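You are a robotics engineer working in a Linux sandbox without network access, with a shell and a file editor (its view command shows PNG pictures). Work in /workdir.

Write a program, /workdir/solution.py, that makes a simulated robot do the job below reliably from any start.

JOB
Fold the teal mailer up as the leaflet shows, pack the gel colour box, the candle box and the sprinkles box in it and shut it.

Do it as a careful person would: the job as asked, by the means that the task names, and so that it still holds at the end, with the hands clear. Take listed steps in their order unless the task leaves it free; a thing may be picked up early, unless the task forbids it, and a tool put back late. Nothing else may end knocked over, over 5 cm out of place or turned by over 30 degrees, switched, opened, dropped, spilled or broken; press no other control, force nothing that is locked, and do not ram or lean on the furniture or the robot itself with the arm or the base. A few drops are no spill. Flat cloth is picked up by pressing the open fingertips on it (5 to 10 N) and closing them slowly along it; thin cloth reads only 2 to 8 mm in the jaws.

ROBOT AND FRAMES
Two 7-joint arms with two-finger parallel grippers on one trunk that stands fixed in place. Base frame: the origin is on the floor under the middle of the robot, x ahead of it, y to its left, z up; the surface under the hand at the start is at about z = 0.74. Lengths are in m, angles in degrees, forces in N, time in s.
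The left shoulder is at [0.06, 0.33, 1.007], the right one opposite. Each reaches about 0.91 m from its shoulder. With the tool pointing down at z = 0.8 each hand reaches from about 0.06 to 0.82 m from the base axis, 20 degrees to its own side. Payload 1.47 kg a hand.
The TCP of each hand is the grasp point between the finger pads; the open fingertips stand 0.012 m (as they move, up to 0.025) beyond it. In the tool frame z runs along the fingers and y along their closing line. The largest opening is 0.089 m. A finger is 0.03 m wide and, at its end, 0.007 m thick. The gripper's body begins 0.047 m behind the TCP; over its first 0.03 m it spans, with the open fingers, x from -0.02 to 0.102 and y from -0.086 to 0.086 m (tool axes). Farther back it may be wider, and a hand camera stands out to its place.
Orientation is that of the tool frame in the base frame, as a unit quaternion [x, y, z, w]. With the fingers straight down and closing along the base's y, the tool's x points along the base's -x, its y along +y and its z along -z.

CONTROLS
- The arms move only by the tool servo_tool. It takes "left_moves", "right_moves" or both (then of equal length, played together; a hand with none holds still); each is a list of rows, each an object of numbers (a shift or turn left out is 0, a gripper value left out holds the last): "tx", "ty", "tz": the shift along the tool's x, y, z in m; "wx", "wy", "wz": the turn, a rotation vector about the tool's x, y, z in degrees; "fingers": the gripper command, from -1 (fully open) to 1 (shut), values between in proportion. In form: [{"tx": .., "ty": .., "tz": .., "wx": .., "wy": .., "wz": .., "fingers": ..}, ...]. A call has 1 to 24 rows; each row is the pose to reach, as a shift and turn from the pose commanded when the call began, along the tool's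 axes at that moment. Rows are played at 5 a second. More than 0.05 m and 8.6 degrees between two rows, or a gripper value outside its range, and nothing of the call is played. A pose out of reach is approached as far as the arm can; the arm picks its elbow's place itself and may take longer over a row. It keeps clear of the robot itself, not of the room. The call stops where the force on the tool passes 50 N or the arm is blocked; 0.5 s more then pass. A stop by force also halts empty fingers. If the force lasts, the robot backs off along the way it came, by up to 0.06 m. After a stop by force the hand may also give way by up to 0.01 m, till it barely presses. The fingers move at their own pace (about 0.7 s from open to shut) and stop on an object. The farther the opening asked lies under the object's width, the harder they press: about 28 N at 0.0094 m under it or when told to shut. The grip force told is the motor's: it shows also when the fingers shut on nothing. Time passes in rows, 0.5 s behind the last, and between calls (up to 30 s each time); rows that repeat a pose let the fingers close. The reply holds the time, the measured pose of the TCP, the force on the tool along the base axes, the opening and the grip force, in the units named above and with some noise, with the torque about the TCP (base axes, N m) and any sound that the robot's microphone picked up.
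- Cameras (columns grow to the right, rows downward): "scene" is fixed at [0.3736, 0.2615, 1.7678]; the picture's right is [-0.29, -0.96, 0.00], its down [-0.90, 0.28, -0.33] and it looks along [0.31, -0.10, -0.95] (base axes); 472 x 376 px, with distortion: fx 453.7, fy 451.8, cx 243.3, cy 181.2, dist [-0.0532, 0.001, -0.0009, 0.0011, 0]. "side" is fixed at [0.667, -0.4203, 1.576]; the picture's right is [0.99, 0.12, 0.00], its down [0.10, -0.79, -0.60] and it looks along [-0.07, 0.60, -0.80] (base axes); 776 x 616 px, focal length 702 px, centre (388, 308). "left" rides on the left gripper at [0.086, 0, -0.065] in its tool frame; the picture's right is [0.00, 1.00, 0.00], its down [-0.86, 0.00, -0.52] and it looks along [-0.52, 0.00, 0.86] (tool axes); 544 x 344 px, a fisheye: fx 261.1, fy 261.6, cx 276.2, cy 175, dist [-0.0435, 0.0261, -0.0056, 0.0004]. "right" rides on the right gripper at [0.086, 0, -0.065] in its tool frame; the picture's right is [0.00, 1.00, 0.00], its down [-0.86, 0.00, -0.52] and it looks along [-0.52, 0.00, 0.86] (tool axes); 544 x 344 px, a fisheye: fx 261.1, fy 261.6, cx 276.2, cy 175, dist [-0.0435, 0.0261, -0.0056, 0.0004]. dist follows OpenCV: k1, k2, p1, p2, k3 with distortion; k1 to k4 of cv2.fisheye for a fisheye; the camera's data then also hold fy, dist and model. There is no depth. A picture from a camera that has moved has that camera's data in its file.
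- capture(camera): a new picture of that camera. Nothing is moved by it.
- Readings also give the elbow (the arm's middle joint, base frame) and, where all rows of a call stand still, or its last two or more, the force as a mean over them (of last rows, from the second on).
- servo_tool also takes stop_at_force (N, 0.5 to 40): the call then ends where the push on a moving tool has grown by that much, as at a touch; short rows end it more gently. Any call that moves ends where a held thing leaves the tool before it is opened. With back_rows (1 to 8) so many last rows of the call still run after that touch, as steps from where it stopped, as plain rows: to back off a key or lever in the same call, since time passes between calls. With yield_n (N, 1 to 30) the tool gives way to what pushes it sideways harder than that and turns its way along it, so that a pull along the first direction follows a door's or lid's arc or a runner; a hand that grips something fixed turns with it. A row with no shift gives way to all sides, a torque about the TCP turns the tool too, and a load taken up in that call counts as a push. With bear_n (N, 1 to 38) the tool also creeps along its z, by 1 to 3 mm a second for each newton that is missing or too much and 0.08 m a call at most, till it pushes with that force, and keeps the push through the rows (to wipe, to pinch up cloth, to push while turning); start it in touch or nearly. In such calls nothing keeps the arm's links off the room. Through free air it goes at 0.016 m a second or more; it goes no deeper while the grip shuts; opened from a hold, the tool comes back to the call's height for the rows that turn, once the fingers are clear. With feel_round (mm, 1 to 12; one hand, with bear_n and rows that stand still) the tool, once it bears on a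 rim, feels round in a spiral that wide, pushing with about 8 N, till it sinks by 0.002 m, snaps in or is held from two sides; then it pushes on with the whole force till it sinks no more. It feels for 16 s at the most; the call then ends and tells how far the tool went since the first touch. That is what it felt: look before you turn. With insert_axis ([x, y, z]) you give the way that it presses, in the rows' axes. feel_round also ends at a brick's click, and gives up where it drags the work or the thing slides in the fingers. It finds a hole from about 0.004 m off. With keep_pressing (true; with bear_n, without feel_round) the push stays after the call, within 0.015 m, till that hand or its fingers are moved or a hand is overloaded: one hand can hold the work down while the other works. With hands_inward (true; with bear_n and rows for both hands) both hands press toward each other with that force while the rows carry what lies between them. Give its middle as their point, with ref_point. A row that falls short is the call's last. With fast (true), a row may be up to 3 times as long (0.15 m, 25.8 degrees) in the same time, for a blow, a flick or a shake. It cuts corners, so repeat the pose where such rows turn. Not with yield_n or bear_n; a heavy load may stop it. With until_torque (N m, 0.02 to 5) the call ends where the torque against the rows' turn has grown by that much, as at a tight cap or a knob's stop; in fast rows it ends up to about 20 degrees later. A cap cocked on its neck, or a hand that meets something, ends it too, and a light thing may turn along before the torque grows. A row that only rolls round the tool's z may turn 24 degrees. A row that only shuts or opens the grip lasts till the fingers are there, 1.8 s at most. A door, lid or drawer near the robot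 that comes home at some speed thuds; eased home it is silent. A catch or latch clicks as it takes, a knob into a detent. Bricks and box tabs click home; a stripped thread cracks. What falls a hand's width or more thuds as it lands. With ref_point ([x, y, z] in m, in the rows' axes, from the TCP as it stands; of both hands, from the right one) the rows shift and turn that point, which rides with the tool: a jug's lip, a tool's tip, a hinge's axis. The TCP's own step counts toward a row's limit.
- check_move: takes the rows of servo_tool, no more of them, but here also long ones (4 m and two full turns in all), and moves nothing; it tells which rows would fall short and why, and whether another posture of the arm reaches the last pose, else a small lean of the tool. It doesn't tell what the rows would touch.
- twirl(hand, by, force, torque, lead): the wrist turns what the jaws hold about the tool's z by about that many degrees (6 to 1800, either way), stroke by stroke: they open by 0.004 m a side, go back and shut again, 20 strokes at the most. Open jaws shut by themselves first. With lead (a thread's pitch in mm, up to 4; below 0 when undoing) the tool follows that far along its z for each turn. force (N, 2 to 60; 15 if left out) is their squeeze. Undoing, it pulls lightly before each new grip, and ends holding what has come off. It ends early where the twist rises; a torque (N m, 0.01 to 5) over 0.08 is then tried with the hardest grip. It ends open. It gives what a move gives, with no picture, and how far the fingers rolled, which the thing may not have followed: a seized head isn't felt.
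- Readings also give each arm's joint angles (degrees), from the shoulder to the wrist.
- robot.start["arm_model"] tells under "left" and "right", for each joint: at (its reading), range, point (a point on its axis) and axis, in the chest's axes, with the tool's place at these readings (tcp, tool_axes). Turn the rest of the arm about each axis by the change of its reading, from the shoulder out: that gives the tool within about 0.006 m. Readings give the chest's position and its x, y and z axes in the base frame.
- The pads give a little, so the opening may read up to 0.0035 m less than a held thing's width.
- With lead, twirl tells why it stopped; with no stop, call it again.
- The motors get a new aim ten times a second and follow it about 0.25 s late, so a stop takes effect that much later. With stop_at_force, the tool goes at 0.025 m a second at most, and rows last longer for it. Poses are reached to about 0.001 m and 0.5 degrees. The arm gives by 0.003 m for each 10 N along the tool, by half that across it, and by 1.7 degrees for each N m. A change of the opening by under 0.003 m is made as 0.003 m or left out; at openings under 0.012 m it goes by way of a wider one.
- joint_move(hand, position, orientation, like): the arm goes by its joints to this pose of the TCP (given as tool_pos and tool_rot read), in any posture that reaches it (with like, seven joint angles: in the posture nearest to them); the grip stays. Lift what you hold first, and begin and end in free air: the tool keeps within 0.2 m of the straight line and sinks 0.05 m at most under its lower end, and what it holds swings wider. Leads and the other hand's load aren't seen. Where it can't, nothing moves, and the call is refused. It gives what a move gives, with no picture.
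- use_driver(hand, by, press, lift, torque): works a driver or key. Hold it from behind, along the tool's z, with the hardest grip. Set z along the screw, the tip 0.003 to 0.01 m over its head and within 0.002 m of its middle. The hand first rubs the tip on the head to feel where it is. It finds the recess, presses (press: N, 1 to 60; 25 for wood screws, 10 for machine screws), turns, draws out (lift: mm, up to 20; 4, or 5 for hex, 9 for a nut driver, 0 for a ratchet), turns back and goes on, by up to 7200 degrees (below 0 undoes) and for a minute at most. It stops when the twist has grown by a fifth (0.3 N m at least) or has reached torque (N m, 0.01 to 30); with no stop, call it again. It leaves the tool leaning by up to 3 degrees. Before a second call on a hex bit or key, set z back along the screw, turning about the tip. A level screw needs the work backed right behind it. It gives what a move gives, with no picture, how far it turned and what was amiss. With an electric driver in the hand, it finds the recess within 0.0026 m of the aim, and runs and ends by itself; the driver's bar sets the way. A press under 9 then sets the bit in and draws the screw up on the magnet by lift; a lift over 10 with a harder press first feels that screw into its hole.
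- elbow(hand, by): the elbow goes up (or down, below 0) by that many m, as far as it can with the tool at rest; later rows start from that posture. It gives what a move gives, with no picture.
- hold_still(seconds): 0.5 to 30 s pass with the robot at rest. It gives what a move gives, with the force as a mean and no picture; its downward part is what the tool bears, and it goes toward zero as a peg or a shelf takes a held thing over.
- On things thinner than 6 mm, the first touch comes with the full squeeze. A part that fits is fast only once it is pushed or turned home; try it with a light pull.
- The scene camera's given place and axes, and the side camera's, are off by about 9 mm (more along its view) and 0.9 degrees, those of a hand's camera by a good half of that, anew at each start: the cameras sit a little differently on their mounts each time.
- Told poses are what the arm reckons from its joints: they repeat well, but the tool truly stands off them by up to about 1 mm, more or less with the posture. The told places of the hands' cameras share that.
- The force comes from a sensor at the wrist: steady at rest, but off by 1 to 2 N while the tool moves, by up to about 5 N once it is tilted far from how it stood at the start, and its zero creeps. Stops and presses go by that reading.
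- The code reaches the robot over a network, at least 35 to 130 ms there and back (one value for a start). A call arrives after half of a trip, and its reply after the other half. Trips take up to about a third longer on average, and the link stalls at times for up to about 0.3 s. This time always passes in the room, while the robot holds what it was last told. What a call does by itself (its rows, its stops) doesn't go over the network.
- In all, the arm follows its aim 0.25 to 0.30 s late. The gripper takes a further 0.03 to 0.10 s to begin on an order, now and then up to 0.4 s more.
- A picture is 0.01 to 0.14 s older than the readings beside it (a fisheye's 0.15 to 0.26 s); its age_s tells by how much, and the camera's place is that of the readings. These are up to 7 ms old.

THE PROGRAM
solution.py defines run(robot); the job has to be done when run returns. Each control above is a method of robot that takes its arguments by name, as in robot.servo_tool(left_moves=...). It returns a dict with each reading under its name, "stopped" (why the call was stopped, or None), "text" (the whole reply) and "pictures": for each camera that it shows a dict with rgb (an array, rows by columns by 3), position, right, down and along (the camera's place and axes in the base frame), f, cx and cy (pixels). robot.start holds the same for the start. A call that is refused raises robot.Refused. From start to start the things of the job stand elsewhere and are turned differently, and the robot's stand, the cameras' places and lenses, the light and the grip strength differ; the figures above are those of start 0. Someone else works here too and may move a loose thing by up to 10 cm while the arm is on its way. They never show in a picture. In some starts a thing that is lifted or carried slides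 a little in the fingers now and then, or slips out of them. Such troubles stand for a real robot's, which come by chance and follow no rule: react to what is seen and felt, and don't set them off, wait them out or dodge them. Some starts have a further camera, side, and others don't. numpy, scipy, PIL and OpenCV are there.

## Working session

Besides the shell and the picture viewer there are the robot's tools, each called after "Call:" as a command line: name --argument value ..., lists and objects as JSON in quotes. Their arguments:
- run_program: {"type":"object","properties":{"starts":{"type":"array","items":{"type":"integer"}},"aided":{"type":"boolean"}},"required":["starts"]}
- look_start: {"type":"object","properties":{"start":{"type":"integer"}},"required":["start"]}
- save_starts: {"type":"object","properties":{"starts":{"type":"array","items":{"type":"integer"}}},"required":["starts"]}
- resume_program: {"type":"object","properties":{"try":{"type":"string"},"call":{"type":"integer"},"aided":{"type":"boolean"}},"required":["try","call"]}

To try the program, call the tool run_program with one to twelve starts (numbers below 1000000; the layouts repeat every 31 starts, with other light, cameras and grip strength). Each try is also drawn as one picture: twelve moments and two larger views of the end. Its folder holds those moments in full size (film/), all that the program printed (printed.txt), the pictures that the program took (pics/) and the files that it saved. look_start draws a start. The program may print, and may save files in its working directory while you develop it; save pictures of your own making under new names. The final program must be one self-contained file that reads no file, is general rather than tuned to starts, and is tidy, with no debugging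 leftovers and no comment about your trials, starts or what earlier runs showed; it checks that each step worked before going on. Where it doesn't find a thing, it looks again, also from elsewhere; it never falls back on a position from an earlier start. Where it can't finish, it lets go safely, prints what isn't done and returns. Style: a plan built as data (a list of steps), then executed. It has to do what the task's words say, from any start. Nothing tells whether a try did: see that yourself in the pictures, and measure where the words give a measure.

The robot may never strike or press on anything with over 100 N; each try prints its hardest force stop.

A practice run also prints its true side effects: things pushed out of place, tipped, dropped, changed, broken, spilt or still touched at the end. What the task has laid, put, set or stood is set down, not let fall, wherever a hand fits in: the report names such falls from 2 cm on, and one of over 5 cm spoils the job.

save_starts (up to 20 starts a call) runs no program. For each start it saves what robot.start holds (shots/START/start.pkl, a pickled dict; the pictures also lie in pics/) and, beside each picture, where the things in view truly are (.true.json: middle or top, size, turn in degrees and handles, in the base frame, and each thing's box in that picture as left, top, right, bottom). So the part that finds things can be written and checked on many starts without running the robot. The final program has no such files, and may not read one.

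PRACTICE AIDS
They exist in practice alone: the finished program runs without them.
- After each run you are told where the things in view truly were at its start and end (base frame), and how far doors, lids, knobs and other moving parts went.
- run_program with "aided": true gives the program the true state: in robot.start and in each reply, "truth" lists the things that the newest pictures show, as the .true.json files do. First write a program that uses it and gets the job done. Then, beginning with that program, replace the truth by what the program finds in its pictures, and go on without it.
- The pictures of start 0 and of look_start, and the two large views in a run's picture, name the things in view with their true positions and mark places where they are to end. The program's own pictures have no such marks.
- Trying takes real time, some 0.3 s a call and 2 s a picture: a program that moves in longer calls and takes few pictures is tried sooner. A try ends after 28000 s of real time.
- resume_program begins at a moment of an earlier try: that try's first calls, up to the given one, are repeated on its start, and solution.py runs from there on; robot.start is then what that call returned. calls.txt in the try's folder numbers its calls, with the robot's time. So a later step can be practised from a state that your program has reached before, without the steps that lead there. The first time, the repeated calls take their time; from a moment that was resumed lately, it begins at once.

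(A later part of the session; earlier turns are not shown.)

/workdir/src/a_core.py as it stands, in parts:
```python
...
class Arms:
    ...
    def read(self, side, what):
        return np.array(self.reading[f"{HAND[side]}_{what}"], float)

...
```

```bash
cd /workdir/src; cat a_core.py b_4bench.py
```

```text
"""Fold the teal mailer, pack three small boxes in it and shut it.

Lengths are in mm, angles in degrees and forces in N. The mailer's frame has its origin on the
table under the middle of the floor panel, X to the right, Y toward the lid and Z up.
"""
import re
import time
from collections import namedtuple
from contextlib import suppress

import cv2
import numpy as np
from scipy.ndimage import map_coordinates
from scipy.optimize import least_squares
from scipy.spatial.transform import Rotation

X, Y, Z = np.eye(3)
LEFT, RIGHT = -1, 1
HAND = {LEFT: "left", RIGHT: "right"}
OPEN = 89.0
TABLE = 740.0
JOINT_GIVE = np.array([0.3, 1.0, 1.5, 1.1, 0.5, 0.7, 0.0])  # mrad for each N m

Pose = namedtuple("Pose", "p R width")


class Failed(Exception):
    """A step did not work."""


class OutOfReach(Failed):
    """The arm, in its present posture, fell short of a pose."""


def require(condition, complaint):
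    if not condition:
        raise Failed(complaint)


# ---------------------------------------------------------------------------------- geometry

def unit(v):
    v = np.asarray(v, float)
    return v / np.linalg.norm(v)


def rot(axis, degrees):
    return Rotation.from_rotvec(unit(axis) * np.radians(degrees)).as_matrix()


def turn_between(A, B):
    """The rotation vector, in degrees and in A's axes, that takes A to B."""
    return Rotation.from_matrix(A.T @ B).as_rotvec(degrees=True)


def cos_sin(degrees):
    return np.cos(np.radians(degrees)), np.sin(np.radians(degrees))


def wrap(degrees, period=360):
    return (degrees + period / 2) % period - period / 2


def attitude(camera=Y, right=0.0, front=0.0):
    """Fingers down and the camera toward `camera`, then the wrist leant to the right and the front."""
    x = unit(camera)
    return rot(Y, right) @ rot(X, front) @ np.stack([x, np.cross(-Z, x), -Z], axis=1)


def tip_reach(width):
    """How far the fingertips stand beyond the TCP at this opening."""
    return np.sqrt(55.0 ** 2 - (width / 2 - 9) ** 2) - 30.04


class Frame:
    """A place and heading on the table."""

    def __init__(self, x, y, yaw):
        self.origin, self.yaw, self.R = np.array([x, y, TABLE]), yaw, rot(Z, yaw)

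    def to_base(self, points):
        return np.asarray(points, float) @ self.R.T + self.origin

    def to_local(self, points):
        return (np.asarray(points, float) - self.origin) @ self.R

    def pose(self, tip, R, width=0.0, finger=0, edge=0):
        """The tool pose that puts a point of the fingertips at `tip`.

        `finger` (-1, 0, 1 along the tool's y) picks a pad or the middle between the two, and
        `edge` (along the tool's x) picks a corner of the tip or its middle.
        """
        R = self.R @ R
        return Pose(self.to_base(tip) - R @ [15.5 * edge, finger * width / 2, tip_reach(width)], R, width)

    def touching(self, point, normal, R):
        """The tool pose in which the shut fingertips touch the card at `point`, from the side of `normal`."""
        reach = CARD / 2 + 15.5 * abs(normal @ R[:, 0]) + 7 * abs(normal @ R[:, 1])
        return self.pose(point + reach * normal, R)

    def turned(self, pose, pivot, axis, degrees):
        """`pose` carried round an axis of this frame."""
        Q, pivot = rot(self.R @ axis, degrees), self.to_base(pivot)
        return Pose(pivot + Q @ (pose.p - pivot), Q @ pose.R, pose.width)

    def carried(self, pose, other):
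        """`pose` as it stands once this frame has been moved onto `other`."""
        return Pose(other.to_base(self.to_local(pose.p)), other.R @ self.R.T @ pose.R, pose.width)


BASE = Frame(0, 0, 0)


def shifted(pose, by, width=None):
    return Pose(pose.p + by, pose.R, pose.width if width is None else width)


def backed(pose, distance):
    return shifted(pose, -distance * pose.R[:, 2])


# -------------------------------------------------------------------------------------- arms

class Chain:
    """The kinematics of one arm, from the model that the robot gives."""

    def __init__(self, start, hand):
        model = start["arm_model"][hand]
        chest, at = np.array(start["chest axes"]), np.array(start["chest position"])
        self.q0 = np.array(model["at"])
        self.low, self.high = np.array(model["range"]).T
        self.points = (np.array(model["point"]) @ chest + at) * 1000
        self.axes = np.array([unit(a @ chest) for a in np.array(model["axis"])])
        self.p0 = (np.array(model["tcp"]) @ chest + at) * 1000
        self.R0 = Rotation.from_quat(start[hand + "_tool_rot"]).as_matrix()

    def forward(self, q):
        """The tool's place and axes, and how its place and turn follow each joint."""
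        R, t, points, axes = np.eye(3), np.zeros(3), [], []
        turns = Rotation.from_rotvec(self.axes * np.radians(q - self.q0)[:, None]).as_matrix()
        for axis, point, Q in zip(self.axes, self.points, turns):
            points.append(R @ point + t)
            axes.append(R @ axis)
            t, R = t + R @ (point - Q @ point), R @ Q
        p = R @ self.p0 + t
        return p, R @ self.R0, np.cross(axes, p - points).T, np.array(axes).T

    def solve(self, pose, q, rounds=60, elbow_up=0.05):
        """Joint angles for `pose` from the guess `q`, and by how much they miss it."""
        for _ in range(rounds):
            p, R, moves, turns = self.forward(q)
            error = np.r_[(pose.p - p) / 1000, 0.3 * Rotation.from_matrix(pose.R @ R.T).as_rotvec()]
            J = np.r_[moves / 1000, 0.3 * turns, elbow_up * np.eye(7)[2:3]]
            wanted = np.r_[error, -elbow_up * np.radians(q[2])]
            change = np.degrees(np.linalg.solve(J.T @ J + 1e-4 * np.eye(7), J.T @ wanted))
            if np.abs(change).max() < 0.01:
                break
            q = q + change * min(1, 15 / np.abs(change).max())
        return q, np.linalg.norm(error) * 1000

    def posture(self, pose):
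        """The plain elbow-up posture for `pose`, and by how much it misses it."""
        wrist = backed(pose, 250).p - self.points[0]
        q = np.array([np.degrees(np.arctan2(wrist[1], wrist[0])) * self.axes[0, 2], 10, 0, 110, 0, 60, 0])
        R = self.forward(q)[1]
        roll = np.degrees(np.arctan2(R[:, 1] @ pose.R[:, 0], R[:, 0] @ pose.R[:, 0]))
        q[6] = roll * np.sign(self.axes[6] @ self.R0[:, 2])
        q, miss = self.solve(pose, q)
        q[::2] = wrap(q[::2])
        return q, miss


class Arms:
    """Both arms, driven through lists of poses in the base frame."""

    def __init__(self, robot):
        self.robot, self.reading = robot, robot.start
        self.chain = {side: Chain(robot.start, name) for side, name in HAND.items()}
        self.aim = {side: self.measured(side) for side in HAND}
        self.zero = {side: np.zeros(3) for side in HAND}
        self.heard = ""

    def read(self, side, what):
        return np.array(self.reading[f"{HAND[side]}_{what}"], float)

    def width(self, side):
        return float(self.read(side, "grip_width")) * 1000

    def measured(self, side):
        R = Rotation.from_quat(self.read(side, "tool_rot")).as_matrix()
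        return Pose(self.read(side, "tool_pos") * 1000, R, self.width(side))

    def take_aim_from_readings(self, *sides):
        for side in sides:
            self.aim[side] = self.measured(side)._replace(width=self.aim[side].width)

    def tare(self, side):
        self.zero[side] = self.read(side, "force")

    def force(self, side):
        return self.read(side, "force") - self.zero[side]

    def give(self, side, force):
        """How far an arm yields to this force on its tool."""
        levers = self.chain[side].forward(self.read(side, "joint angles"))[2] / 1000
        return levers * JOINT_GIVE @ levers.T @ force + 0.12 * force

    def row(self, side, pose):
        aim = self.aim[side]
        values = np.r_[aim.R.T @ (pose.p - aim.p) / 1000, turn_between(aim.R, pose.R),
                       np.clip(1 - 2 * pose.width / OPEN, -1, 1)]
        return dict(zip(("tx", "ty", "tz", "wx", "wy", "wz", "fingers"), map(float, values)))

    def subdivide(self, ways, step, turn):
        """Paths of equal length through each hand's poses, in rows of at most `step` and `turn`."""
        paths = {side: [self.aim[side]] for side in ways}
        for i in range(max(map(len, ways.values()))):
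            legs = {side: (paths[side][-1], way[min(i, len(way) - 1)]) for side, way in ways.items()}
            rows = max(max(np.linalg.norm(b.p - a.p) / step, np.linalg.norm(turn_between(a.R, b.R)) / turn)
                       for a, b in legs.values())
            for side, (a, b) in legs.items():
                twist = turn_between(a.R, b.R)
                for f in np.linspace(0, 1, max(1, int(np.ceil(rows - 1e-6))) + 1)[1:]:
                    R = a.R @ Rotation.from_rotvec(twist * f, degrees=True).as_matrix()
                    paths[side].append(Pose(a.p + f * (b.p - a.p), R, a.width + f * (b.width - a.width)))
        return {side: path[1:] for side, path in paths.items()}

    def move(self, ways, step=48.0, turn=8.4, carrying=False):
        """Take each hand in `ways` through its pose or list of poses, all in time with each other.

        A call also stops when card slides off the fingers, or when a jolt reaches the hand that holds
        still. Then both hands go on to where they were meant to be.
        """
        ways = {side: way if isinstance(way, list) else [way] for side, way in ways.items()}
        harmless = [HAND[side] + " hand" for side in HAND if side not in ways] + ["held thing left"] * (not carrying)
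        stops = 0
        while all(ways.values()):
            paths = self.subdivide(ways, step, turn)
            self.reading = self.robot.servo_tool(
                **{HAND[side] + "_moves": [self.row(side, pose) for pose in path[:20]] for side, path in paths.items()})
            self.heard += self.reading["text"]
            self.aim.update({side: path[:20][-1] for side, path in paths.items()})
            ways = {side: path[20:] for side, path in paths.items()}
            stopped = self.reading["stopped"]
            if stopped:
                row, stops = re.search(r"row (\d+)", stopped), stops + 1
                ways = {side: paths[side][int(row[1]) - 1:] if row and side in paths else [self.aim[side]]
                        for side in HAND}
                self.take_aim_from_readings(*HAND)
                require(row and stops < 4 and any(words in stopped for words in harmless), stopped)
            elif "out of reach" in self.reading["text"]:
                short = max(np.linalg.norm(self.aim[side].p - self.measured(side).p) for side in paths)
                self.take_aim_from_readings(*paths)
                if short > 8:
                    raise OutOfReach("a pose is out of reach")

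    def feel(self, side, pose, force):
        """Go slowly toward `pose`, and tell whether the hand met this force on the way."""
        rows = [self.row(side, between) for between in self.subdivide({side: [pose]}, 3, 3)[side]]
        self.reading = self.robot.servo_tool(**{HAND[side] + "_moves": rows}, stop_at_force=force)
        self.aim[side] = pose
        if self.reading["stopped"]:
            self.take_aim_from_readings(*HAND)
        return bool(self.reading["stopped"])

    def travel(self, side, pose):
        """Go to a pose in free air by the joints, ending in the plain posture."""
        chain = self.chain[side]
        like = np.clip(chain.posture(pose)[0], chain.low, chain.high)
        try:
            self.reading = self.robot.joint_move(
                hand=HAND[side], position=(pose.p / 1000).tolist(),
                orientation=Rotation.from_matrix(pose.R).as_quat().tolist(), like=like.tolist())
        except self.robot.Refused:
            self.move({side: pose})
            return
        self.take_aim_from_readings(side)
        require(not self.reading["stopped"], self.reading["stopped"])

    def wait(self, seconds):
        self.reading = self.robot.hold_still(seconds=float(seconds))


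# ----------------------------------------------------------------------- handling the mailer

HOLDING = attitude(-Y, front=8)

SURVEY = [  # where the two hands look from: x, y, height and the heading of the camera
    ((340, 330, 190, -150), (330, -90, 250, 170)),
    ((560, 360, 240, 25), (550, -40, 170, -20)),
    ((400, 420, 250, 120), (440, -110, 240, -100)),
]


def overhead(x, y, height, heading):
    return BASE.pose([x, y, height], attitude(rot(Z, heading) @ X), OPEN)


class Bench:
    """What is known of the mailer, and the moves that many steps share."""

    def __init__(self, robot):
        self.arms, self.eyes = Arms(robot), Eyes(robot)
        self.frame = self.room = self.holder = None
        self.angles, self.locked = {}, set()

    def angle(self, *fold):
        return self.angles.get(fold if len(fold) > 1 else fold[0], 0)

    def look(self, *changed):
        """Bring the mailer's place and folds up to date, and tell how far it has moved."""
        views, before = self.eyes.views(), self.frame
        result = track(views, before, self.angles, changed, self.locked)
        if result[0] < 0.8:
            elsewhere = track(views, search(views, before, self.angles, 130, 42), self.angles, changed, self.locked)
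            result = elsewhere if elsewhere[0] > result[0] + 0.1 else result
        require(result[0] > 0.5, "the mailer does not look as it should")
        _, self.frame, self.angles = result
        return np.linalg.norm(self.frame.origin - before.origin) + 2 * abs(wrap(self.frame.yaw - before.yaw))

    def confirm(self, fold, expected, least):
        """Check by sight that a fold has stayed."""
        self.angles[fold] = expected
        self.look(fold)
        require(self.angles[fold] >= least, f"the fold {fold} stands at only {self.angles[fold]:.0f} degrees")

    def at(self, *args):
        return self.frame.pose(*args)

    def go(self, side, way, **pace):
        self.arms.move({side: way}, **pace)

    def beside(self, pose, by):
        return shifted(pose, self.frame.R @ by)

    def raised(self, side, by, width=None):
        return shifted(self.arms.aim[side], self.frame.R @ by, width)

    def behind(self, panel, point, angles, R):
        """The pose that touches the outer face of `panel`, at this point of the flat blank, under these folds."""
        turn, shift = folded({**self.angles, **angles})[panel]
        return self.frame.touching(turn @ [*point, CARD / 2] + shift, -turn[:, 2], R)

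    def outward(self, side, point):
        """The level direction from a shoulder to a point."""
        return unit((point - self.arms.chain[side].points[0]) * [1, 1, 0])

    def approach(self, side, way, looking=True, **pace):
        """Follow `way()` to just short of the mailer, and anew if the mailer then turns out to stand elsewhere."""
        for _ in range(3):
            self.go(side, way(), **pace)
            self.arms.tare(side)
            if not looking or self.look() < 10:
                return
        raise Failed("the mailer does not stay in place")

    def press_harder(self, side, force, lean=0):
        """Shift the aim of a hand that is in touch, so that it presses straight down with this force."""
        aim = shifted(self.arms.aim[side], -self.arms.give(side, force * Z - self.arms.force(side)))
        self.go(side, [self.frame.turned(aim, self.frame.to_local(aim.p), Y, lean)] * 3, step=4)

    def bear_down(self, side, touch, force):
        """From just above `touch`, press straight down there and stay."""
        self.go(side, [touch] + [shifted(touch, -self.arms.give(side, force * Z) - Z)] * 3, step=7)
        for _ in range(5):
            if abs(self.arms.force(side)[2] - force) < 0.2 * force:
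                return
            self.press_harder(side, force)
        require(self.arms.force(side)[2] > 0.6 * force, "the hand did not come to bear on the mailer")

    def pin(self, side, spot, R, force, over=100, looking=True):
        """Pin the card to the table at `spot`, coming over from where the hand is at this height."""
        def touch(height):
            return shifted(self.frame.touching(np.r_[spot, CARD / 2], Z, R), height * Z)

        self.approach(side, lambda: [self.raised(side, max(0, touch(over).p[2] - self.arms.aim[side].p[2]) * Z),
                                     touch(over), touch(22)], looking)
        self.bear_down(side, touch(0), force)
        require(self.arms.measured(side).p[2] < touch(6).p[2], "the card does not lie on the table")
        self.holder = side

    def pinch(self, side, grip, thickness):
        self.go(side, [grip] * 3, step=20)
        require(abs(self.arms.width(side) - thickness) < 0.6 * thickness, "the fingers missed the card")

    def clamp(self, side, y, z, thickness, R=HOLDING):
        """Pinch what stands upright at this side of the floor, from above."""
        self.approach(side, lambda: backed(self.at([side * 105, y, z], R, 50), 95 - z))
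        self.go(side, [backed(self.at([side * 105, y, z], R, 40), depth) for depth in (80 - z, 0)], step=20)
        self.pinch(side, self.at([side * 105, y, z], R), thickness)
        self.holder = side

    def let_go(self, side):
        here = self.arms.measured(side)._replace(width=35)
        self.go(side, [here._replace(width=self.arms.aim[side].width), here, here, backed(here, 85)])
        if self.holder == side:
            self.holder = None

    def turn_hand(self, side, R):
        """Go up and aside into free air and take a new attitude there, in the arm's plain posture."""
        aim = self.arms.aim[side]
        aside = self.at([side * 290, -20, 200], attitude(aim.R[:, 0] @ self.frame.R * [1, 1, 0]), aim.width)
        for way in ([shifted(aim, max(0, aside.p[2] - aim.p[2]) * Z), aside], aside):
            with suppress(OutOfReach):
                self.go(side, way)
                break
        self.arms.travel(side, aside._replace(R=self.frame.R @ R))

    def straighten(self, side, pose):
        """Go to an upright pose in free air, and set the arm right if its wrist has flipped over."""
        with suppress(OutOfReach):
            self.go(side, pose)
        if self.arms.read(side, "joint angles")[5] < 0:
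            self.turn_hand(side, self.frame.R.T @ pose.R)
            self.go(side, pose)

    def footprint(self):
        """The low parts of the mailer, with room for a finger beside each side wall that is still to be raised."""
        points = SHAPE.place(BASE, self.angles)[0][::2] - BASE.origin
        fingers = [(side * 272, y, 0) for side in HAND for y in (-30, 0, 30) if ("outer", side) not in self.locked]
        return np.array([*points[points[:, 2] < 40], *fingers])

    def room_near(self, x, y, yaw, also=(), farthest=310):
        """The nearest place that has room for the mailer, and for these further points of its frame."""
        options = [(Frame(x + dx, y + dy, yaw), abs(dx) + abs(dy) / 2)
                   for dx in range(-30, 31, 10) for dy in range(-30, farthest - y + 1, 10)]
        return self.room.choose(options, np.array([*self.footprint(), *also]))

    def slide(self, side, goal):
        """Take the mailer, which this hand has hold of, over the table to `goal`."""
        path = self.room.path(self.frame, goal, self.footprint())
        self.go(side, [self.frame.carried(self.arms.aim[side], frame) for frame in path], step=20, turn=5)
        self.frame = goal

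    def withdraw(self):
        """Let go of everything without dropping it, and take both hands up and aside."""
        order = sorted(HAND, key=lambda side: (side == self.holder, np.linalg.norm(self.arms.read(side, "force"))))
        self.holder = None
        for side in order:
            with suppress(Failed, self.arms.robot.Refused):
                self.go(side, self.arms.measured(side)._replace(width=self.arms.aim[side].width))
                width = self.arms.width(side)
                for _ in range(3 * (width > max(40, self.arms.aim[side].width + 5))):
                    if self.arms.feel(side, shifted(self.arms.aim[side], -65 * Z), 3):
                        break
                here = self.arms.aim[side]._replace(width=min(OPEN, width + 14) if width > 1.5 else 0)
                low = here.p[2] < TABLE + 190
                self.go(side, [here, here, backed(here, 90 * low)], step=20)
        for side in HAND if self.frame else ():
            with suppress(Failed, self.arms.robot.Refused):
                self.turn_hand(side, attitude())

    def view_from(self, side, height, lean):
        self.turn_hand(side, attitude(side * X))
        self.go(side, self.at([side * 205, 0, height], attitude(side * X, right=side * lean), OPEN))

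    def take_stock(self):
        """See anew, from both sides, where the mailer is and how all its folds stand."""
        for side in HAND:
            self.view_from(side, 160, 22)
        self.look(*(fold for fold in PANELS if fold != "floor" and fold not in self.locked))
        for side in HAND:
            self.turn_hand(side, attitude())
```

```bash
cd /workdir/src; ./mk "" && timeout 500 python3 fake.py 0 7 2>&1 | tail -5; cat a_core.py b_*.py c_job.py > ../solution.py; awk 'length>120' ../solution.py; cp ../solution.py ../final_v4.py; python3 -m pyflakes ../solution.py 2>&1 | head; python3 -c "import ast;ast.parse(open('/workdir/solution.py').read())"; wc -l ../solution.py; grep -n "open(\|truth\|dev_run\|imwrite" ../solution.py; cat /tmp/m.py; cd /workdir; python3 /tmp/m.py 071
```

```text
0 t 580  485,315,-97 535,310,-103 555,140,-97 450,230,-90 480,150,-90 
 call 102 pull_walls_up5 ('l', 0, [-22, 5, 19, 154, -6, 13, 183])
7 t 575  445,235,-90 535,250,-103 555,120,-97 480,190,-90 480,130,-90 
python3.13: No module named pyflakes
1495 ../solution.py
exec(open('/workdir/src/vlib.py').read())
import sys
ims=[];L=[]
for d in sorted(glob.glob(f'/workdir/runs/{sys.argv[1]}_*')):
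    fs=sorted(f for f in glob.glob(d+'/pics/*.png'))
    names=[f.split('_')[-1][:-4] for f in fs]
    # last run of single right pictures
    k=max(i for i in range(2,len(fs)) if names[i]==names[i-1]==names[i-2]=='right')
    ims.append(cv2.imread(fs[k-1])[...,::-1]);L.append(d[-4:])
mosaic(ims,4,380,L)Traceback (most recent call last):
  File "/tmp/m.py", line 8, in <module>
    k=max(i for i in range(2,len(fs)) if names[i]==names[i-1]==names[i-2]=='right')
ValueError: max() iterable argument is empty
```

```bash
cd /workdir; python3 - <<'E'
s=open('/tmp/m.py').read()
s=s.replace("k=max(i for i in range(2,len(fs)) if names[i]==names[i-1]==names[i-2]=='right')","k=max((i for i in range(2,len(fs)) if names[i]==names[i-1]==names[i-2]=='right'),default=0)\n    if not k: continue")
open('/tmp/m.py','w').write(s)
E
python3 /tmp/m.py 071
```

```text
(no output)
```

View /workdir/v/a.png

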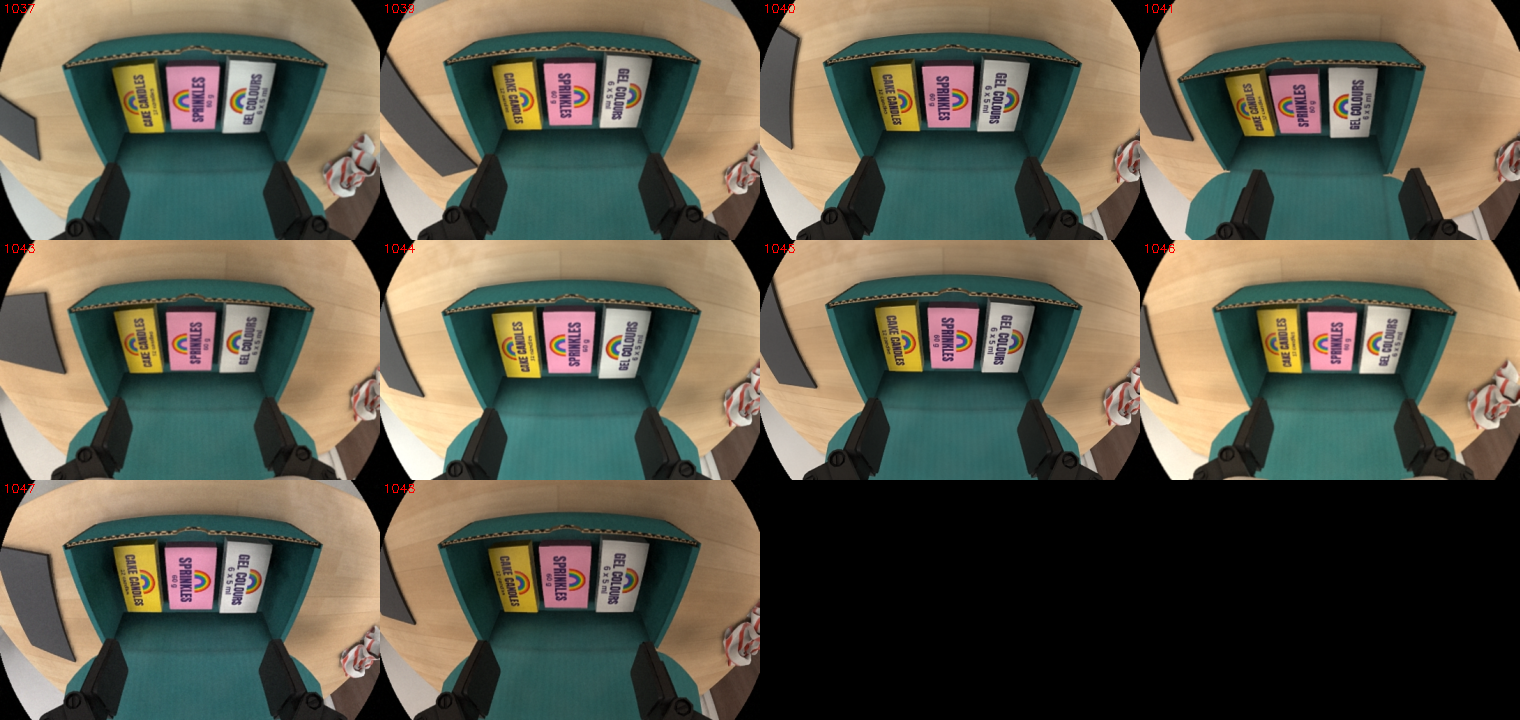

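Call:
run_program --starts '[1049,1050,1051,1052,1053,1054,1055,1056,1057,1058,1059,1060]'

```text
start 1049: the program ran to its end; ended at 683 s after 424 calls; force stops 0; side effects: none; picture: runs/075_start1049/film.png
truly, at the start (base frame, m): teal mailer middle [0.439, 0.175, 0.741], turned -85.0 degrees; gel colour box middle [0.391, -0.247, 0.757], turned 79.0 degrees; teal mailer inside top [0.443, 0.176, 0.743], turned -85.0 degrees; candle box middle [0.57, -0.289, 0.757], turned 80.0 degrees; sprinkles box middle [0.48, -0.268, 0.758], turned 73.0 degrees; black slate board middle [0.48, -0.268, 0.744], turned 77.0 degrees; teal mailer front wall middle [0.339, 0.166, 0.741], turned to 0.0 degrees (shut 90.0, open 0.0); teal mailer back wall middle [0.539, 0.184, 0.741], turned to -0.0 degrees (shut 90.0, open 0.0); teal mailer right outer wall middle [0.452, 0.033, 0.741], turned to 0.0 degrees (shut 90.0, open 0.0); teal mailer right inner wall middle [0.458, -0.04, 0.741], turned to 0.0 degrees (shut 90.0, open 0.0); teal mailer left outer wall middle [0.426, 0.317, 0.741], turned to 0.0 degrees (shut 90.0, open 0.0); teal mailer right front ear middle [0.352, 0.032, 0.741], turned to -0.0 degrees (shut 90.0, open 0.0); teal mailer left front ear middle [0.328, 0.301, 0.741], turned to -0.0 degrees (shut 90.0, open 0.0); teal mailer right back ear middle [0.55, 0.05, 0.741], turned to 0.0 degrees (shut 90.0, open 0.0); teal mailer right wall top middle [0.455, -0.004, 0.741], turned to 0.0 degrees (shut 90.0, open 0.0); teal mailer left back ear middle [0.526, 0.319, 0.741], turned to 0.0 degrees (shut 90.0, open 0.0)
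truly, at the end (base frame, m): teal mailer middle [0.48, 0.132, 0.741], turned -89.0 degrees; gel colour box middle [0.484, 0.195, 0.752], turned -180.0 degrees; teal mailer inside top [0.484, 0.132, 0.743], turned -89.0 degrees; candle box middle [0.482, 0.07, 0.752], turned -179.0 degrees; sprinkles box middle [0.48, 0.131, 0.753], turned -180.0 degrees; teal mailer left wall top middle [0.479, 0.237, 0.81], turned to 84.0 degrees (shut 90.0, open 0.0); teal mailer left outer wall middle [0.479, 0.241, 0.776], turned to 89.6 degrees (shut 90.0, open 0.0); teal mailer left inner wall middle [0.479, 0.234, 0.777], turned to 95.4 degrees (shut 90.0, open 0.0); teal mailer left lid wing middle [0.479, 0.229, 0.782], turned to 90.6 degrees (shut 90.0, open 0.0); teal mailer left back ear middle [0.515, 0.238, 0.774], turned to 89.6 degrees (shut 90.0, open 0.0); teal mailer left front ear middle [0.442, 0.237, 0.775], turned to 89.6 degrees (shut 90.0, open 0.0); teal mailer lid middle [0.48, 0.132, 0.807], turned to 90.8 degrees (shut 90.0, open 0.0); teal mailer back wall middle [0.546, 0.133, 0.776], turned to 91.1 degrees (shut 90.0, open 0.0); teal mailer tuck flap middle [0.416, 0.132, 0.775], turned to 88.9 degrees (shut 90.0, open 0.0); teal mailer front wall middle [0.413, 0.132, 0.775], turned to 89.2 degrees (shut 90.0, open 0.0); teal mailer right wall top middle [0.481, 0.027, 0.81], turned to 85.9 degrees (shut 90.0, open 0.0)
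truly, parts that move: teal mailer front wall turns from 90 (shut) to 0 (open) degrees: 0 at the start, 0 to 134.4 on the way, 89.2 at the end; teal mailer back wall turns from 90 (shut) to 0 (open) degrees: -0 at the start, -1.6 to 128.6 on the way, 91.1 at the end; teal mailer right outer wall turns from 90 (shut) to 0 (open) degrees: 0 at the start, -0.3 to 90.5 on the way, 89.6 at the end; teal mailer right inner wall turns from 90 (shut) to 0 (open) degrees: 0 at the start, 0 to 133.6 on the way, 93.5 at the end; teal mailer left outer wall turns from 90 (shut) to 0 (open) degrees: 0 at the start, 0 to 90.4 on the way, 89.6 at the end; teal mailer right front ear turns from 90 (shut) to 0 (open) degrees: -0 at the start, -0.4 to 158.7 on the way, 89.6 at the end; teal mailer left front ear turns from 90 (shut) to 0 (open) degrees: -0 at the start, -0.4 to 156.5 on the way, 89.6 at the end; teal mailer right back ear turns from 90 (shut) to 0 (open) degrees: 0 at the start, 0 to 160.6 on the way, 89.6 at the end
The mailer is folded, packed and shut.

start 1050: the program ran to its end; ended at 714 s after 420 calls; force stops 0; side effects: none; picture: runs/075_start1050/film.png
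truly, at the start (base frame, m): teal mailer middle [0.499, 0.152, 0.741], turned -52.0 degrees; gel colour box middle [0.563, -0.232, 0.757], turned -119.0 degrees; teal mailer inside top [0.502, 0.154, 0.743], turned -52.0 degrees; candle box middle [0.405, -0.138, 0.757], turned -118.0 degrees; sprinkles box middle [0.484, -0.185, 0.758], turned -125.0 degrees; teal mailer back wall middle [0.578, 0.214, 0.741], turned to -0.0 degrees (shut 90.0, open 0.0); teal mailer lid middle [0.656, 0.274, 0.741], turned to 0.0 degrees (shut 90.0, open 0.0); teal mailer right back ear middle [0.66, 0.106, 0.741], turned to 0.0 degrees (shut 90.0, open 0.0); teal mailer right lid wing middle [0.732, 0.178, 0.741], turned to 0.0 degrees (shut 90.0, open 0.0); black slate board middle [0.484, -0.185, 0.744], turned -121.0 degrees; teal mailer right outer wall middle [0.586, 0.039, 0.741], turned to 0.0 degrees (shut 90.0, open 0.0); mailer leaflet middle [0.88, 0.161, 0.873], turned -104.0 degrees; teal mailer tuck flap middle [0.732, 0.332, 0.741], turned to -0.0 degrees (shut 90.0, open 0.0); teal mailer left back ear middle [0.494, 0.32, 0.741], turned to 0.0 degrees (shut 90.0, open 0.0); teal mailer left lid wing middle [0.582, 0.372, 0.741], turned to 0.0 degrees (shut 90.0, open 0.0); teal mailer right wall top middle [0.609, 0.01, 0.741], turned to 0.0 degrees (shut 90.0, open 0.0)
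truly, at the end (base frame, m): teal mailer middle [0.479, 0.13, 0.741], turned -90.0 degrees; gel colour box middle [0.481, 0.191, 0.752], turned -1.0 degrees; teal mailer inside top [0.483, 0.13, 0.743], turned -90.0 degrees; candle box middle [0.477, 0.066, 0.752], turned 0.0 degrees; sprinkles box middle [0.479, 0.127, 0.753], turned 0.0 degrees; teal mailer left wall top middle [0.48, 0.235, 0.81], turned to 82.9 degrees (shut 90.0, open 0.0); teal mailer left outer wall middle [0.48, 0.239, 0.776], turned to 89.6 degrees (shut 90.0, open 0.0); teal mailer left inner wall middle [0.48, 0.232, 0.777], turned to 96.4 degrees (shut 90.0, open 0.0); teal mailer left lid wing middle [0.48, 0.227, 0.782], turned to 91.3 degrees (shut 90.0, open 0.0); teal mailer left back ear middle [0.516, 0.235, 0.774], turned to 89.6 degrees (shut 90.0, open 0.0); teal mailer left front ear middle [0.443, 0.236, 0.775], turned to 89.6 degrees (shut 90.0, open 0.0); teal mailer lid middle [0.48, 0.13, 0.807], turned to 90.7 degrees (shut 90.0, open 0.0); black slate board middle [0.484, -0.185, 0.744], turned -121.0 degrees; teal mailer back wall middle [0.545, 0.13, 0.776], turned to 91.1 degrees (shut 90.0, open 0.0); teal mailer tuck flap middle [0.415, 0.131, 0.775], turned to 89.0 degrees (shut 90.0, open 0.0); teal mailer front wall middle [0.412, 0.131, 0.775], turned to 89.2 degrees (shut 90.0, open 0.0)
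truly, parts that move: teal mailer back wall turns from 90 (shut) to 0 (open) degrees: -0 at the start, -1.5 to 127.4 on the way, 91.1 at the end; teal mailer lid turns from 90 (shut) to 0 (open) degrees: 0 at the start, -26.6 to 90.9 on the way, 90.7 at the end; teal mailer right back ear turns from 90 (shut) to 0 (open) degrees: 0 at the start, 0 to 159 on the way, 89.6 at the end; teal mailer right lid wing turns from 90 (shut) to 0 (open) degrees: 0 at the start, -1.4 to 158.4 on the way, 93.9 at the end; teal mailer right outer wall turns from 90 (shut) to 0 (open) degrees: 0 at the start, -0.3 to 90.4 on the way, 89.6 at the end; teal mailer tuck flap turns from 90 (shut) to 0 (open) degrees: -0 at the start, -2.7 to 142.6 on the way, 89 at the end; teal mailer left back ear turns from 90 (shut) to 0 (open) degrees: 0 at the start, 0 to 158.5 on the way, 89.6 at the end; teal mailer left lid wing turns from 90 (shut) to 0 (open) degrees: 0 at the start, -0.1 to 154 on the way, 91.3 at the end
The mailer is folded, packed and shut.

start 1051: the program ran to its end; ended at 696 s after 421 calls; force stops 0; side effects: none; picture: runs/075_start1051/film.png
truly, at the start (base frame, m): teal mailer middle [0.472, 0.163, 0.741], turned -61.0 degrees; gel colour box middle [0.558, -0.343, 0.757], turned -136.0 degrees; teal mailer inside top [0.475, 0.165, 0.743], turned -61.0 degrees; candle box middle [0.436, -0.205, 0.757], turned -135.0 degrees; sprinkles box middle [0.497, -0.274, 0.758], turned -142.0 degrees; teal mailer front wall middle [0.384, 0.114, 0.741], turned to 0.0 degrees (shut 90.0, open 0.0); black slate board middle [0.497, -0.274, 0.744], turned -138.0 degrees; teal mailer left outer wall middle [0.402, 0.287, 0.741], turned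 to 0.0 degrees (shut 90.0, open 0.0); teal mailer back wall middle [0.559, 0.212, 0.741], turned to -0.0 degrees (shut 90.0, open 0.0); teal mailer left front ear middle [0.319, 0.232, 0.741], turned to -0.0 degrees (shut 90.0, open 0.0); teal mailer right outer wall middle [0.542, 0.039, 0.741], turned to 0.0 degrees (shut 90.0, open 0.0); teal mailer right front ear middle [0.452, -0.003, 0.741], turned to -0.0 degrees (shut 90.0, open 0.0); teal mailer left wall top middle [0.383, 0.32, 0.741], turned to 0.0 degrees (shut 90.0, open 0.0); teal mailer left back ear middle [0.492, 0.329, 0.741], turned to 0.0 degrees (shut 90.0, open 0.0); teal mailer right wall top middle [0.56, 0.006, 0.741], turned to 0.0 degrees (shut 90.0, open 0.0); teal mailer right back ear middle [0.624, 0.094, 0.741], turned to 0.0 degrees (shut 90.0, open 0.0)
truly, at the end (base frame, m): teal mailer middle [0.478, 0.131, 0.741], turned -90.0 degrees; gel colour box middle [0.478, 0.193, 0.752], turned 0.0 degrees; teal mailer inside top [0.482, 0.131, 0.743], turned -90.0 degrees; candle box middle [0.477, 0.068, 0.752], turned -2.0 degrees; sprinkles box middle [0.477, 0.13, 0.753], turned 0.0 degrees; teal mailer left wall top middle [0.478, 0.236, 0.81], turned to 88.2 degrees (shut 90.0, open 0.0); teal mailer left outer wall middle [0.478, 0.24, 0.776], turned to 89.6 degrees (shut 90.0, open 0.0); teal mailer left inner wall middle [0.478, 0.233, 0.776], turned to 91.2 degrees (shut 90.0, open 0.0); teal mailer left lid wing middle [0.478, 0.229, 0.782], turned to 89.1 degrees (shut 90.0, open 0.0); teal mailer left back ear middle [0.514, 0.236, 0.774], turned to 89.6 degrees (shut 90.0, open 0.0); teal mailer left front ear middle [0.441, 0.236, 0.775], turned to 89.6 degrees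 (shut 90.0, open 0.0); teal mailer lid middle [0.478, 0.131, 0.807], turned to 90.9 degrees (shut 90.0, open 0.0); teal mailer back wall middle [0.544, 0.131, 0.776], turned to 91.1 degrees (shut 90.0, open 0.0); teal mailer tuck flap middle [0.414, 0.131, 0.774], turned to 88.7 degrees (shut 90.0, open 0.0); teal mailer front wall middle [0.411, 0.131, 0.775], turned to 89.2 degrees (shut 90.0, open 0.0); teal mailer right wall top middle [0.478, 0.026, 0.81], turned to 84.2 degrees (shut 90.0, open 0.0)
truly, parts that move: teal mailer front wall turns from 90 (shut) to 0 (open) degrees: 0 at the start, 0 to 134.8 on the way, 89.2 at the end; teal mailer left outer wall turns from 90 (shut) to 0 (open) degrees: 0 at the start, 0 to 90.4 on the way, 89.6 at the end; teal mailer back wall turns from 90 (shut) to 0 (open) degrees: -0 at the start, -1.6 to 120.5 on the way, 91.1 at the end; teal mailer left front ear turns from 90 (shut) to 0 (open) degrees: -0 at the start, -1.4 to 154.7 on the way, 89.6 at the end; teal mailer right outer wall turns from 90 (shut) to 0 (open) degrees: 0 at the start, -0.3 to 90.4 on the way, 89.6 at the end; teal mailer right front ear turns from 90 (shut) to 0 (open) degrees: -0 at the start, -1.4 to 159.2 on the way, 89.6 at the end; teal mailer left wall top turns from 90 (shut) to 0 (open) degrees: 0 at the start, -0.8 to 89.8 on the way, 88.2 at the end; teal mailer left back ear turns from 90 (shut) to 0 (open) degrees: 0 at the start, 0 to 159.3 on the way, 89.6 at the end
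The mailer is folded, packed and shut.

start 1052: the program ran to its end; ended at 700 s after 428 calls; force stops 0; side effects: none; picture: runs/075_start1052/film.png
truly, at the start (base frame, m): teal mailer middle [0.455, 0.22, 0.741], turned -79.0 degrees; gel colour box middle [0.572, -0.22, 0.757], turned -92.0 degrees; teal mailer inside top [0.459, 0.221, 0.743], turned -79.0 degrees; candle box middle [0.388, -0.207, 0.757], turned -91.0 degrees; sprinkles box middle [0.48, -0.213, 0.758], turned -98.0 degrees; teal mailer front wall middle [0.356, 0.202, 0.741], turned to 0.0 degrees (shut 90.0, open 0.0); black slate board middle [0.48, -0.213, 0.744], turned -94.0 degrees; teal mailer back wall middle [0.554, 0.238, 0.741], turned to -0.0 degrees (shut 90.0, open 0.0); teal mailer right front ear middle [0.382, 0.069, 0.741], turned to -0.0 degrees (shut 90.0, open 0.0); teal mailer left front ear middle [0.333, 0.335, 0.741], turned to -0.0 degrees (shut 90.0, open 0.0); teal mailer right outer wall middle [0.481, 0.08, 0.741], turned to 0.0 degrees (shut 90.0, open 0.0); teal mailer left outer wall middle [0.429, 0.36, 0.741], turned to 0.0 degrees (shut 90.0, open 0.0); teal mailer right wall top middle [0.488, 0.043, 0.741], turned to 0.0 degrees (shut 90.0, open 0.0); teal mailer left wall top middle [0.422, 0.397, 0.741], turned to 0.0 degrees (shut 90.0, open 0.0); teal mailer right back ear middle [0.577, 0.105, 0.741], turned to 0.0 degrees (shut 90.0, open 0.0); teal mailer left back ear middle [0.528, 0.371, 0.741], turned to 0.0 degrees (shut 90.0, open 0.0)
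truly, at the end (base frame, m): teal mailer middle [0.477, 0.133, 0.741], turned -89.0 degrees; gel colour box middle [0.474, 0.193, 0.752], turned 0.0 degrees; teal mailer inside top [0.481, 0.133, 0.743], turned -89.0 degrees; candle box middle [0.478, 0.069, 0.752], turned 1.0 degrees; sprinkles box middle [0.477, 0.13, 0.753], turned 1.0 degrees; teal mailer left wall top middle [0.475, 0.239, 0.81], turned to 88.7 degrees (shut 90.0, open 0.0); teal mailer left outer wall middle [0.475, 0.242, 0.776], turned to 89.6 degrees (shut 90.0, open 0.0); teal mailer left inner wall middle [0.475, 0.235, 0.776], turned to 90.7 degrees (shut 90.0, open 0.0); teal mailer left lid wing middle [0.476, 0.231, 0.782], turned to 89.1 degrees (shut 90.0, open 0.0); teal mailer left back ear middle [0.511, 0.239, 0.774], turned to 89.6 degrees (shut 90.0, open 0.0); teal mailer left front ear middle [0.439, 0.238, 0.775], turned to 89.6 degrees (shut 90.0, open 0.0); teal mailer lid middle [0.477, 0.133, 0.807], turned to 90.8 degrees (shut 90.0, open 0.0); black slate board middle [0.48, -0.213, 0.744], turned -94.0 degrees; teal mailer back wall middle [0.543, 0.134, 0.776], turned to 91.1 degrees (shut 90.0, open 0.0); teal mailer tuck flap middle [0.413, 0.133, 0.774], turned to 88.8 degrees (shut 90.0, open 0.0); teal mailer front wall middle [0.41, 0.133, 0.775], turned to 89.2 degrees (shut 90.0, open 0.0)
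truly, parts that move: teal mailer front wall turns from 90 (shut) to 0 (open) degrees: 0 at the start, 0 to 134.5 on the way, 89.2 at the end; teal mailer back wall turns from 90 (shut) to 0 (open) degrees: -0 at the start, -1.6 to 126.6 on the way, 91.1 at the end; teal mailer right front ear turns from 90 (shut) to 0 (open) degrees: -0 at the start, -1.3 to 157.8 on the way, 89.6 at the end; teal mailer left front ear turns from 90 (shut) to 0 (open) degrees: -0 at the start, -1.3 to 155.6 on the way, 89.6 at the end; teal mailer right outer wall turns from 90 (shut) to 0 (open) degrees: 0 at the start, -0.3 to 90.4 on the way, 89.6 at the end; teal mailer left outer wall turns from 90 (shut) to 0 (open) degrees: 0 at the start, 0 to 90.4 on the way, 89.6 at the end; teal mailer right wall top turns from 90 (shut) to 0 (open) degrees: 0 at the start, 0 to 92.2 on the way, 87.7 at the end; teal mailer left wall top turns from 90 (shut) to 0 (open) degrees: 0 at the start, -2.8 to 90.7 on the way, 88.7 at the end
The mailer is folded, packed and shut.

start 1053: the program ran to its end; ended at 706 s after 435 calls; force stops 0; side effects: none; picture: runs/075_start1053/film.png
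truly, at the start (base frame, m): teal mailer middle [0.512, 0.165, 0.741], turned -93.0 degrees; gel colour box middle [0.639, -0.163, 0.757], turned -55.0 degrees; teal mailer inside top [0.516, 0.165, 0.743], turned -93.0 degrees; candle box middle [0.486, -0.264, 0.757], turned -54.0 degrees; sprinkles box middle [0.562, -0.213, 0.758], turned -61.0 degrees; teal mailer front wall middle [0.411, 0.17, 0.741], turned to 0.0 degrees (shut 90.0, open 0.0); teal mailer right front ear middle [0.405, 0.036, 0.741], turned to -0.0 degrees (shut 90.0, open 0.0); black slate board middle [0.562, -0.213, 0.744], turned -57.0 degrees; teal mailer left front ear middle [0.42, 0.305, 0.741], turned to -0.0 degrees (shut 90.0, open 0.0); teal mailer right outer wall middle [0.504, 0.023, 0.741], turned to 0.0 degrees (shut 90.0, open 0.0); teal mailer right inner wall middle [0.5, -0.051, 0.741], turned to 0.0 degrees (shut 90.0, open 0.0); teal mailer left outer wall middle [0.519, 0.307, 0.741], turned to 0.0 degrees (shut 90.0, open 0.0); teal mailer back wall middle [0.612, 0.16, 0.741], turned to -0.0 degrees (shut 90.0, open 0.0); teal mailer right wall top middle [0.502, -0.015, 0.741], turned to 0.0 degrees (shut 90.0, open 0.0); teal mailer left wall top middle [0.521, 0.345, 0.741], turned to 0.0 degrees (shut 90.0, open 0.0); teal mailer right back ear middle [0.603, 0.025, 0.741], turned to 0.0 degrees (shut 90.0, open 0.0)
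truly, at the end (base frame, m): teal mailer middle [0.479, 0.129, 0.741], turned -90.0 degrees; gel colour box middle [0.477, 0.189, 0.752], turned -1.0 degrees; teal mailer inside top [0.483, 0.129, 0.743], turned -90.0 degrees; candle box middle [0.482, 0.072, 0.752], turned 2.0 degrees; sprinkles box middle [0.478, 0.127, 0.753], turned -1.0 degrees; teal mailer left wall top middle [0.48, 0.234, 0.81], turned to 84.7 degrees (shut 90.0, open 0.0); teal mailer left outer wall middle [0.48, 0.238, 0.776], turned to 89.6 degrees (shut 90.0, open 0.0); teal mailer left inner wall middle [0.48, 0.231, 0.777], turned to 94.7 degrees (shut 90.0, open 0.0); teal mailer left lid wing middle [0.48, 0.226, 0.782], turned to 90.9 degrees (shut 90.0, open 0.0); teal mailer left back ear middle [0.516, 0.234, 0.774], turned to 89.6 degrees (shut 90.0, open 0.0); teal mailer left front ear middle [0.443, 0.235, 0.775], turned to 89.6 degrees (shut 90.0, open 0.0); teal mailer lid middle [0.479, 0.129, 0.807], turned to 90.7 degrees (shut 90.0, open 0.0); teal mailer back wall middle [0.545, 0.129, 0.776], turned to 91.1 degrees (shut 90.0, open 0.0); teal mailer tuck flap middle [0.415, 0.13, 0.775], turned to 89.0 degrees (shut 90.0, open 0.0); teal mailer front wall middle [0.412, 0.13, 0.775], turned to 89.2 degrees (shut 90.0, open 0.0); teal mailer right wall top middle [0.478, 0.024, 0.81], turned to 85.2 degrees (shut 90.0, open 0.0)
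truly, parts that move: teal mailer front wall turns from 90 (shut) to 0 (open) degrees: 0 at the start, 0 to 135.4 on the way, 89.2 at the end; teal mailer right front ear turns from 90 (shut) to 0 (open) degrees: -0 at the start, -2.2 to 157.7 on the way, 89.6 at the end; teal mailer left front ear turns from 90 (shut) to 0 (open) degrees: -0 at the start, -2.2 to 156.1 on the way, 89.6 at the end; teal mailer right outer wall turns from 90 (shut) to 0 (open) degrees: 0 at the start, -0.3 to 90.5 on the way, 89.6 at the end; teal mailer right inner wall turns from 90 (shut) to 0 (open) degrees: 0 at the start, 0 to 134.7 on the way, 94.2 at the end; teal mailer left outer wall turns from 90 (shut) to 0 (open) degrees: 0 at the start, 0 to 90.4 on the way, 89.6 at the end; teal mailer back wall turns from 90 (shut) to 0 (open) degrees: -0 at the start, -1.6 to 124.4 on the way, 91.1 at the end; teal mailer right wall top turns from 90 (shut) to 0 (open) degrees: 0 at the start, 0 to 89.5 on the way, 85.2 at the end
The mailer is folded, packed and shut.

start 1054: the program ran to its end; ended at 729 s after 447 calls; force stops 0; side effects: none; picture: runs/075_start1054/film.png
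truly, at the start (base frame, m): teal mailer middle [0.576, 0.279, 0.741], turned -99.0 degrees; gel colour box middle [0.674, -0.097, 0.757], turned -100.0 degrees; teal mailer inside top [0.58, 0.278, 0.743], turned -99.0 degrees; candle box middle [0.494, -0.058, 0.757], turned -99.0 degrees; sprinkles box middle [0.584, -0.077, 0.758], turned -106.0 degrees; teal mailer right front ear middle [0.458, 0.16, 0.741], turned to -0.0 degrees (shut 90.0, open 0.0); teal mailer front wall middle [0.477, 0.293, 0.741], turned to 0.0 degrees (shut 90.0, open 0.0); teal mailer right outer wall middle [0.555, 0.138, 0.741], turned to 0.0 degrees (shut 90.0, open 0.0); teal mailer right wall top middle [0.549, 0.101, 0.741], turned to 0.0 degrees (shut 90.0, open 0.0); teal mailer right inner wall middle [0.544, 0.064, 0.741], turned to 0.0 degrees (shut 90.0, open 0.0); teal mailer left front ear middle [0.498, 0.427, 0.741], turned to -0.0 degrees (shut 90.0, open 0.0); teal mailer right back ear middle [0.654, 0.13, 0.741], turned to 0.0 degrees (shut 90.0, open 0.0); teal mailer back wall middle [0.675, 0.264, 0.741], turned to -0.0 degrees (shut 90.0, open 0.0); teal mailer left outer wall middle [0.597, 0.42, 0.741], turned to 0.0 degrees (shut 90.0, open 0.0); teal mailer left wall top middle [0.602, 0.456, 0.741], turned to 0.0 degrees (shut 90.0, open 0.0); black slate board middle [0.584, -0.077, 0.744], turned -102.0 degrees
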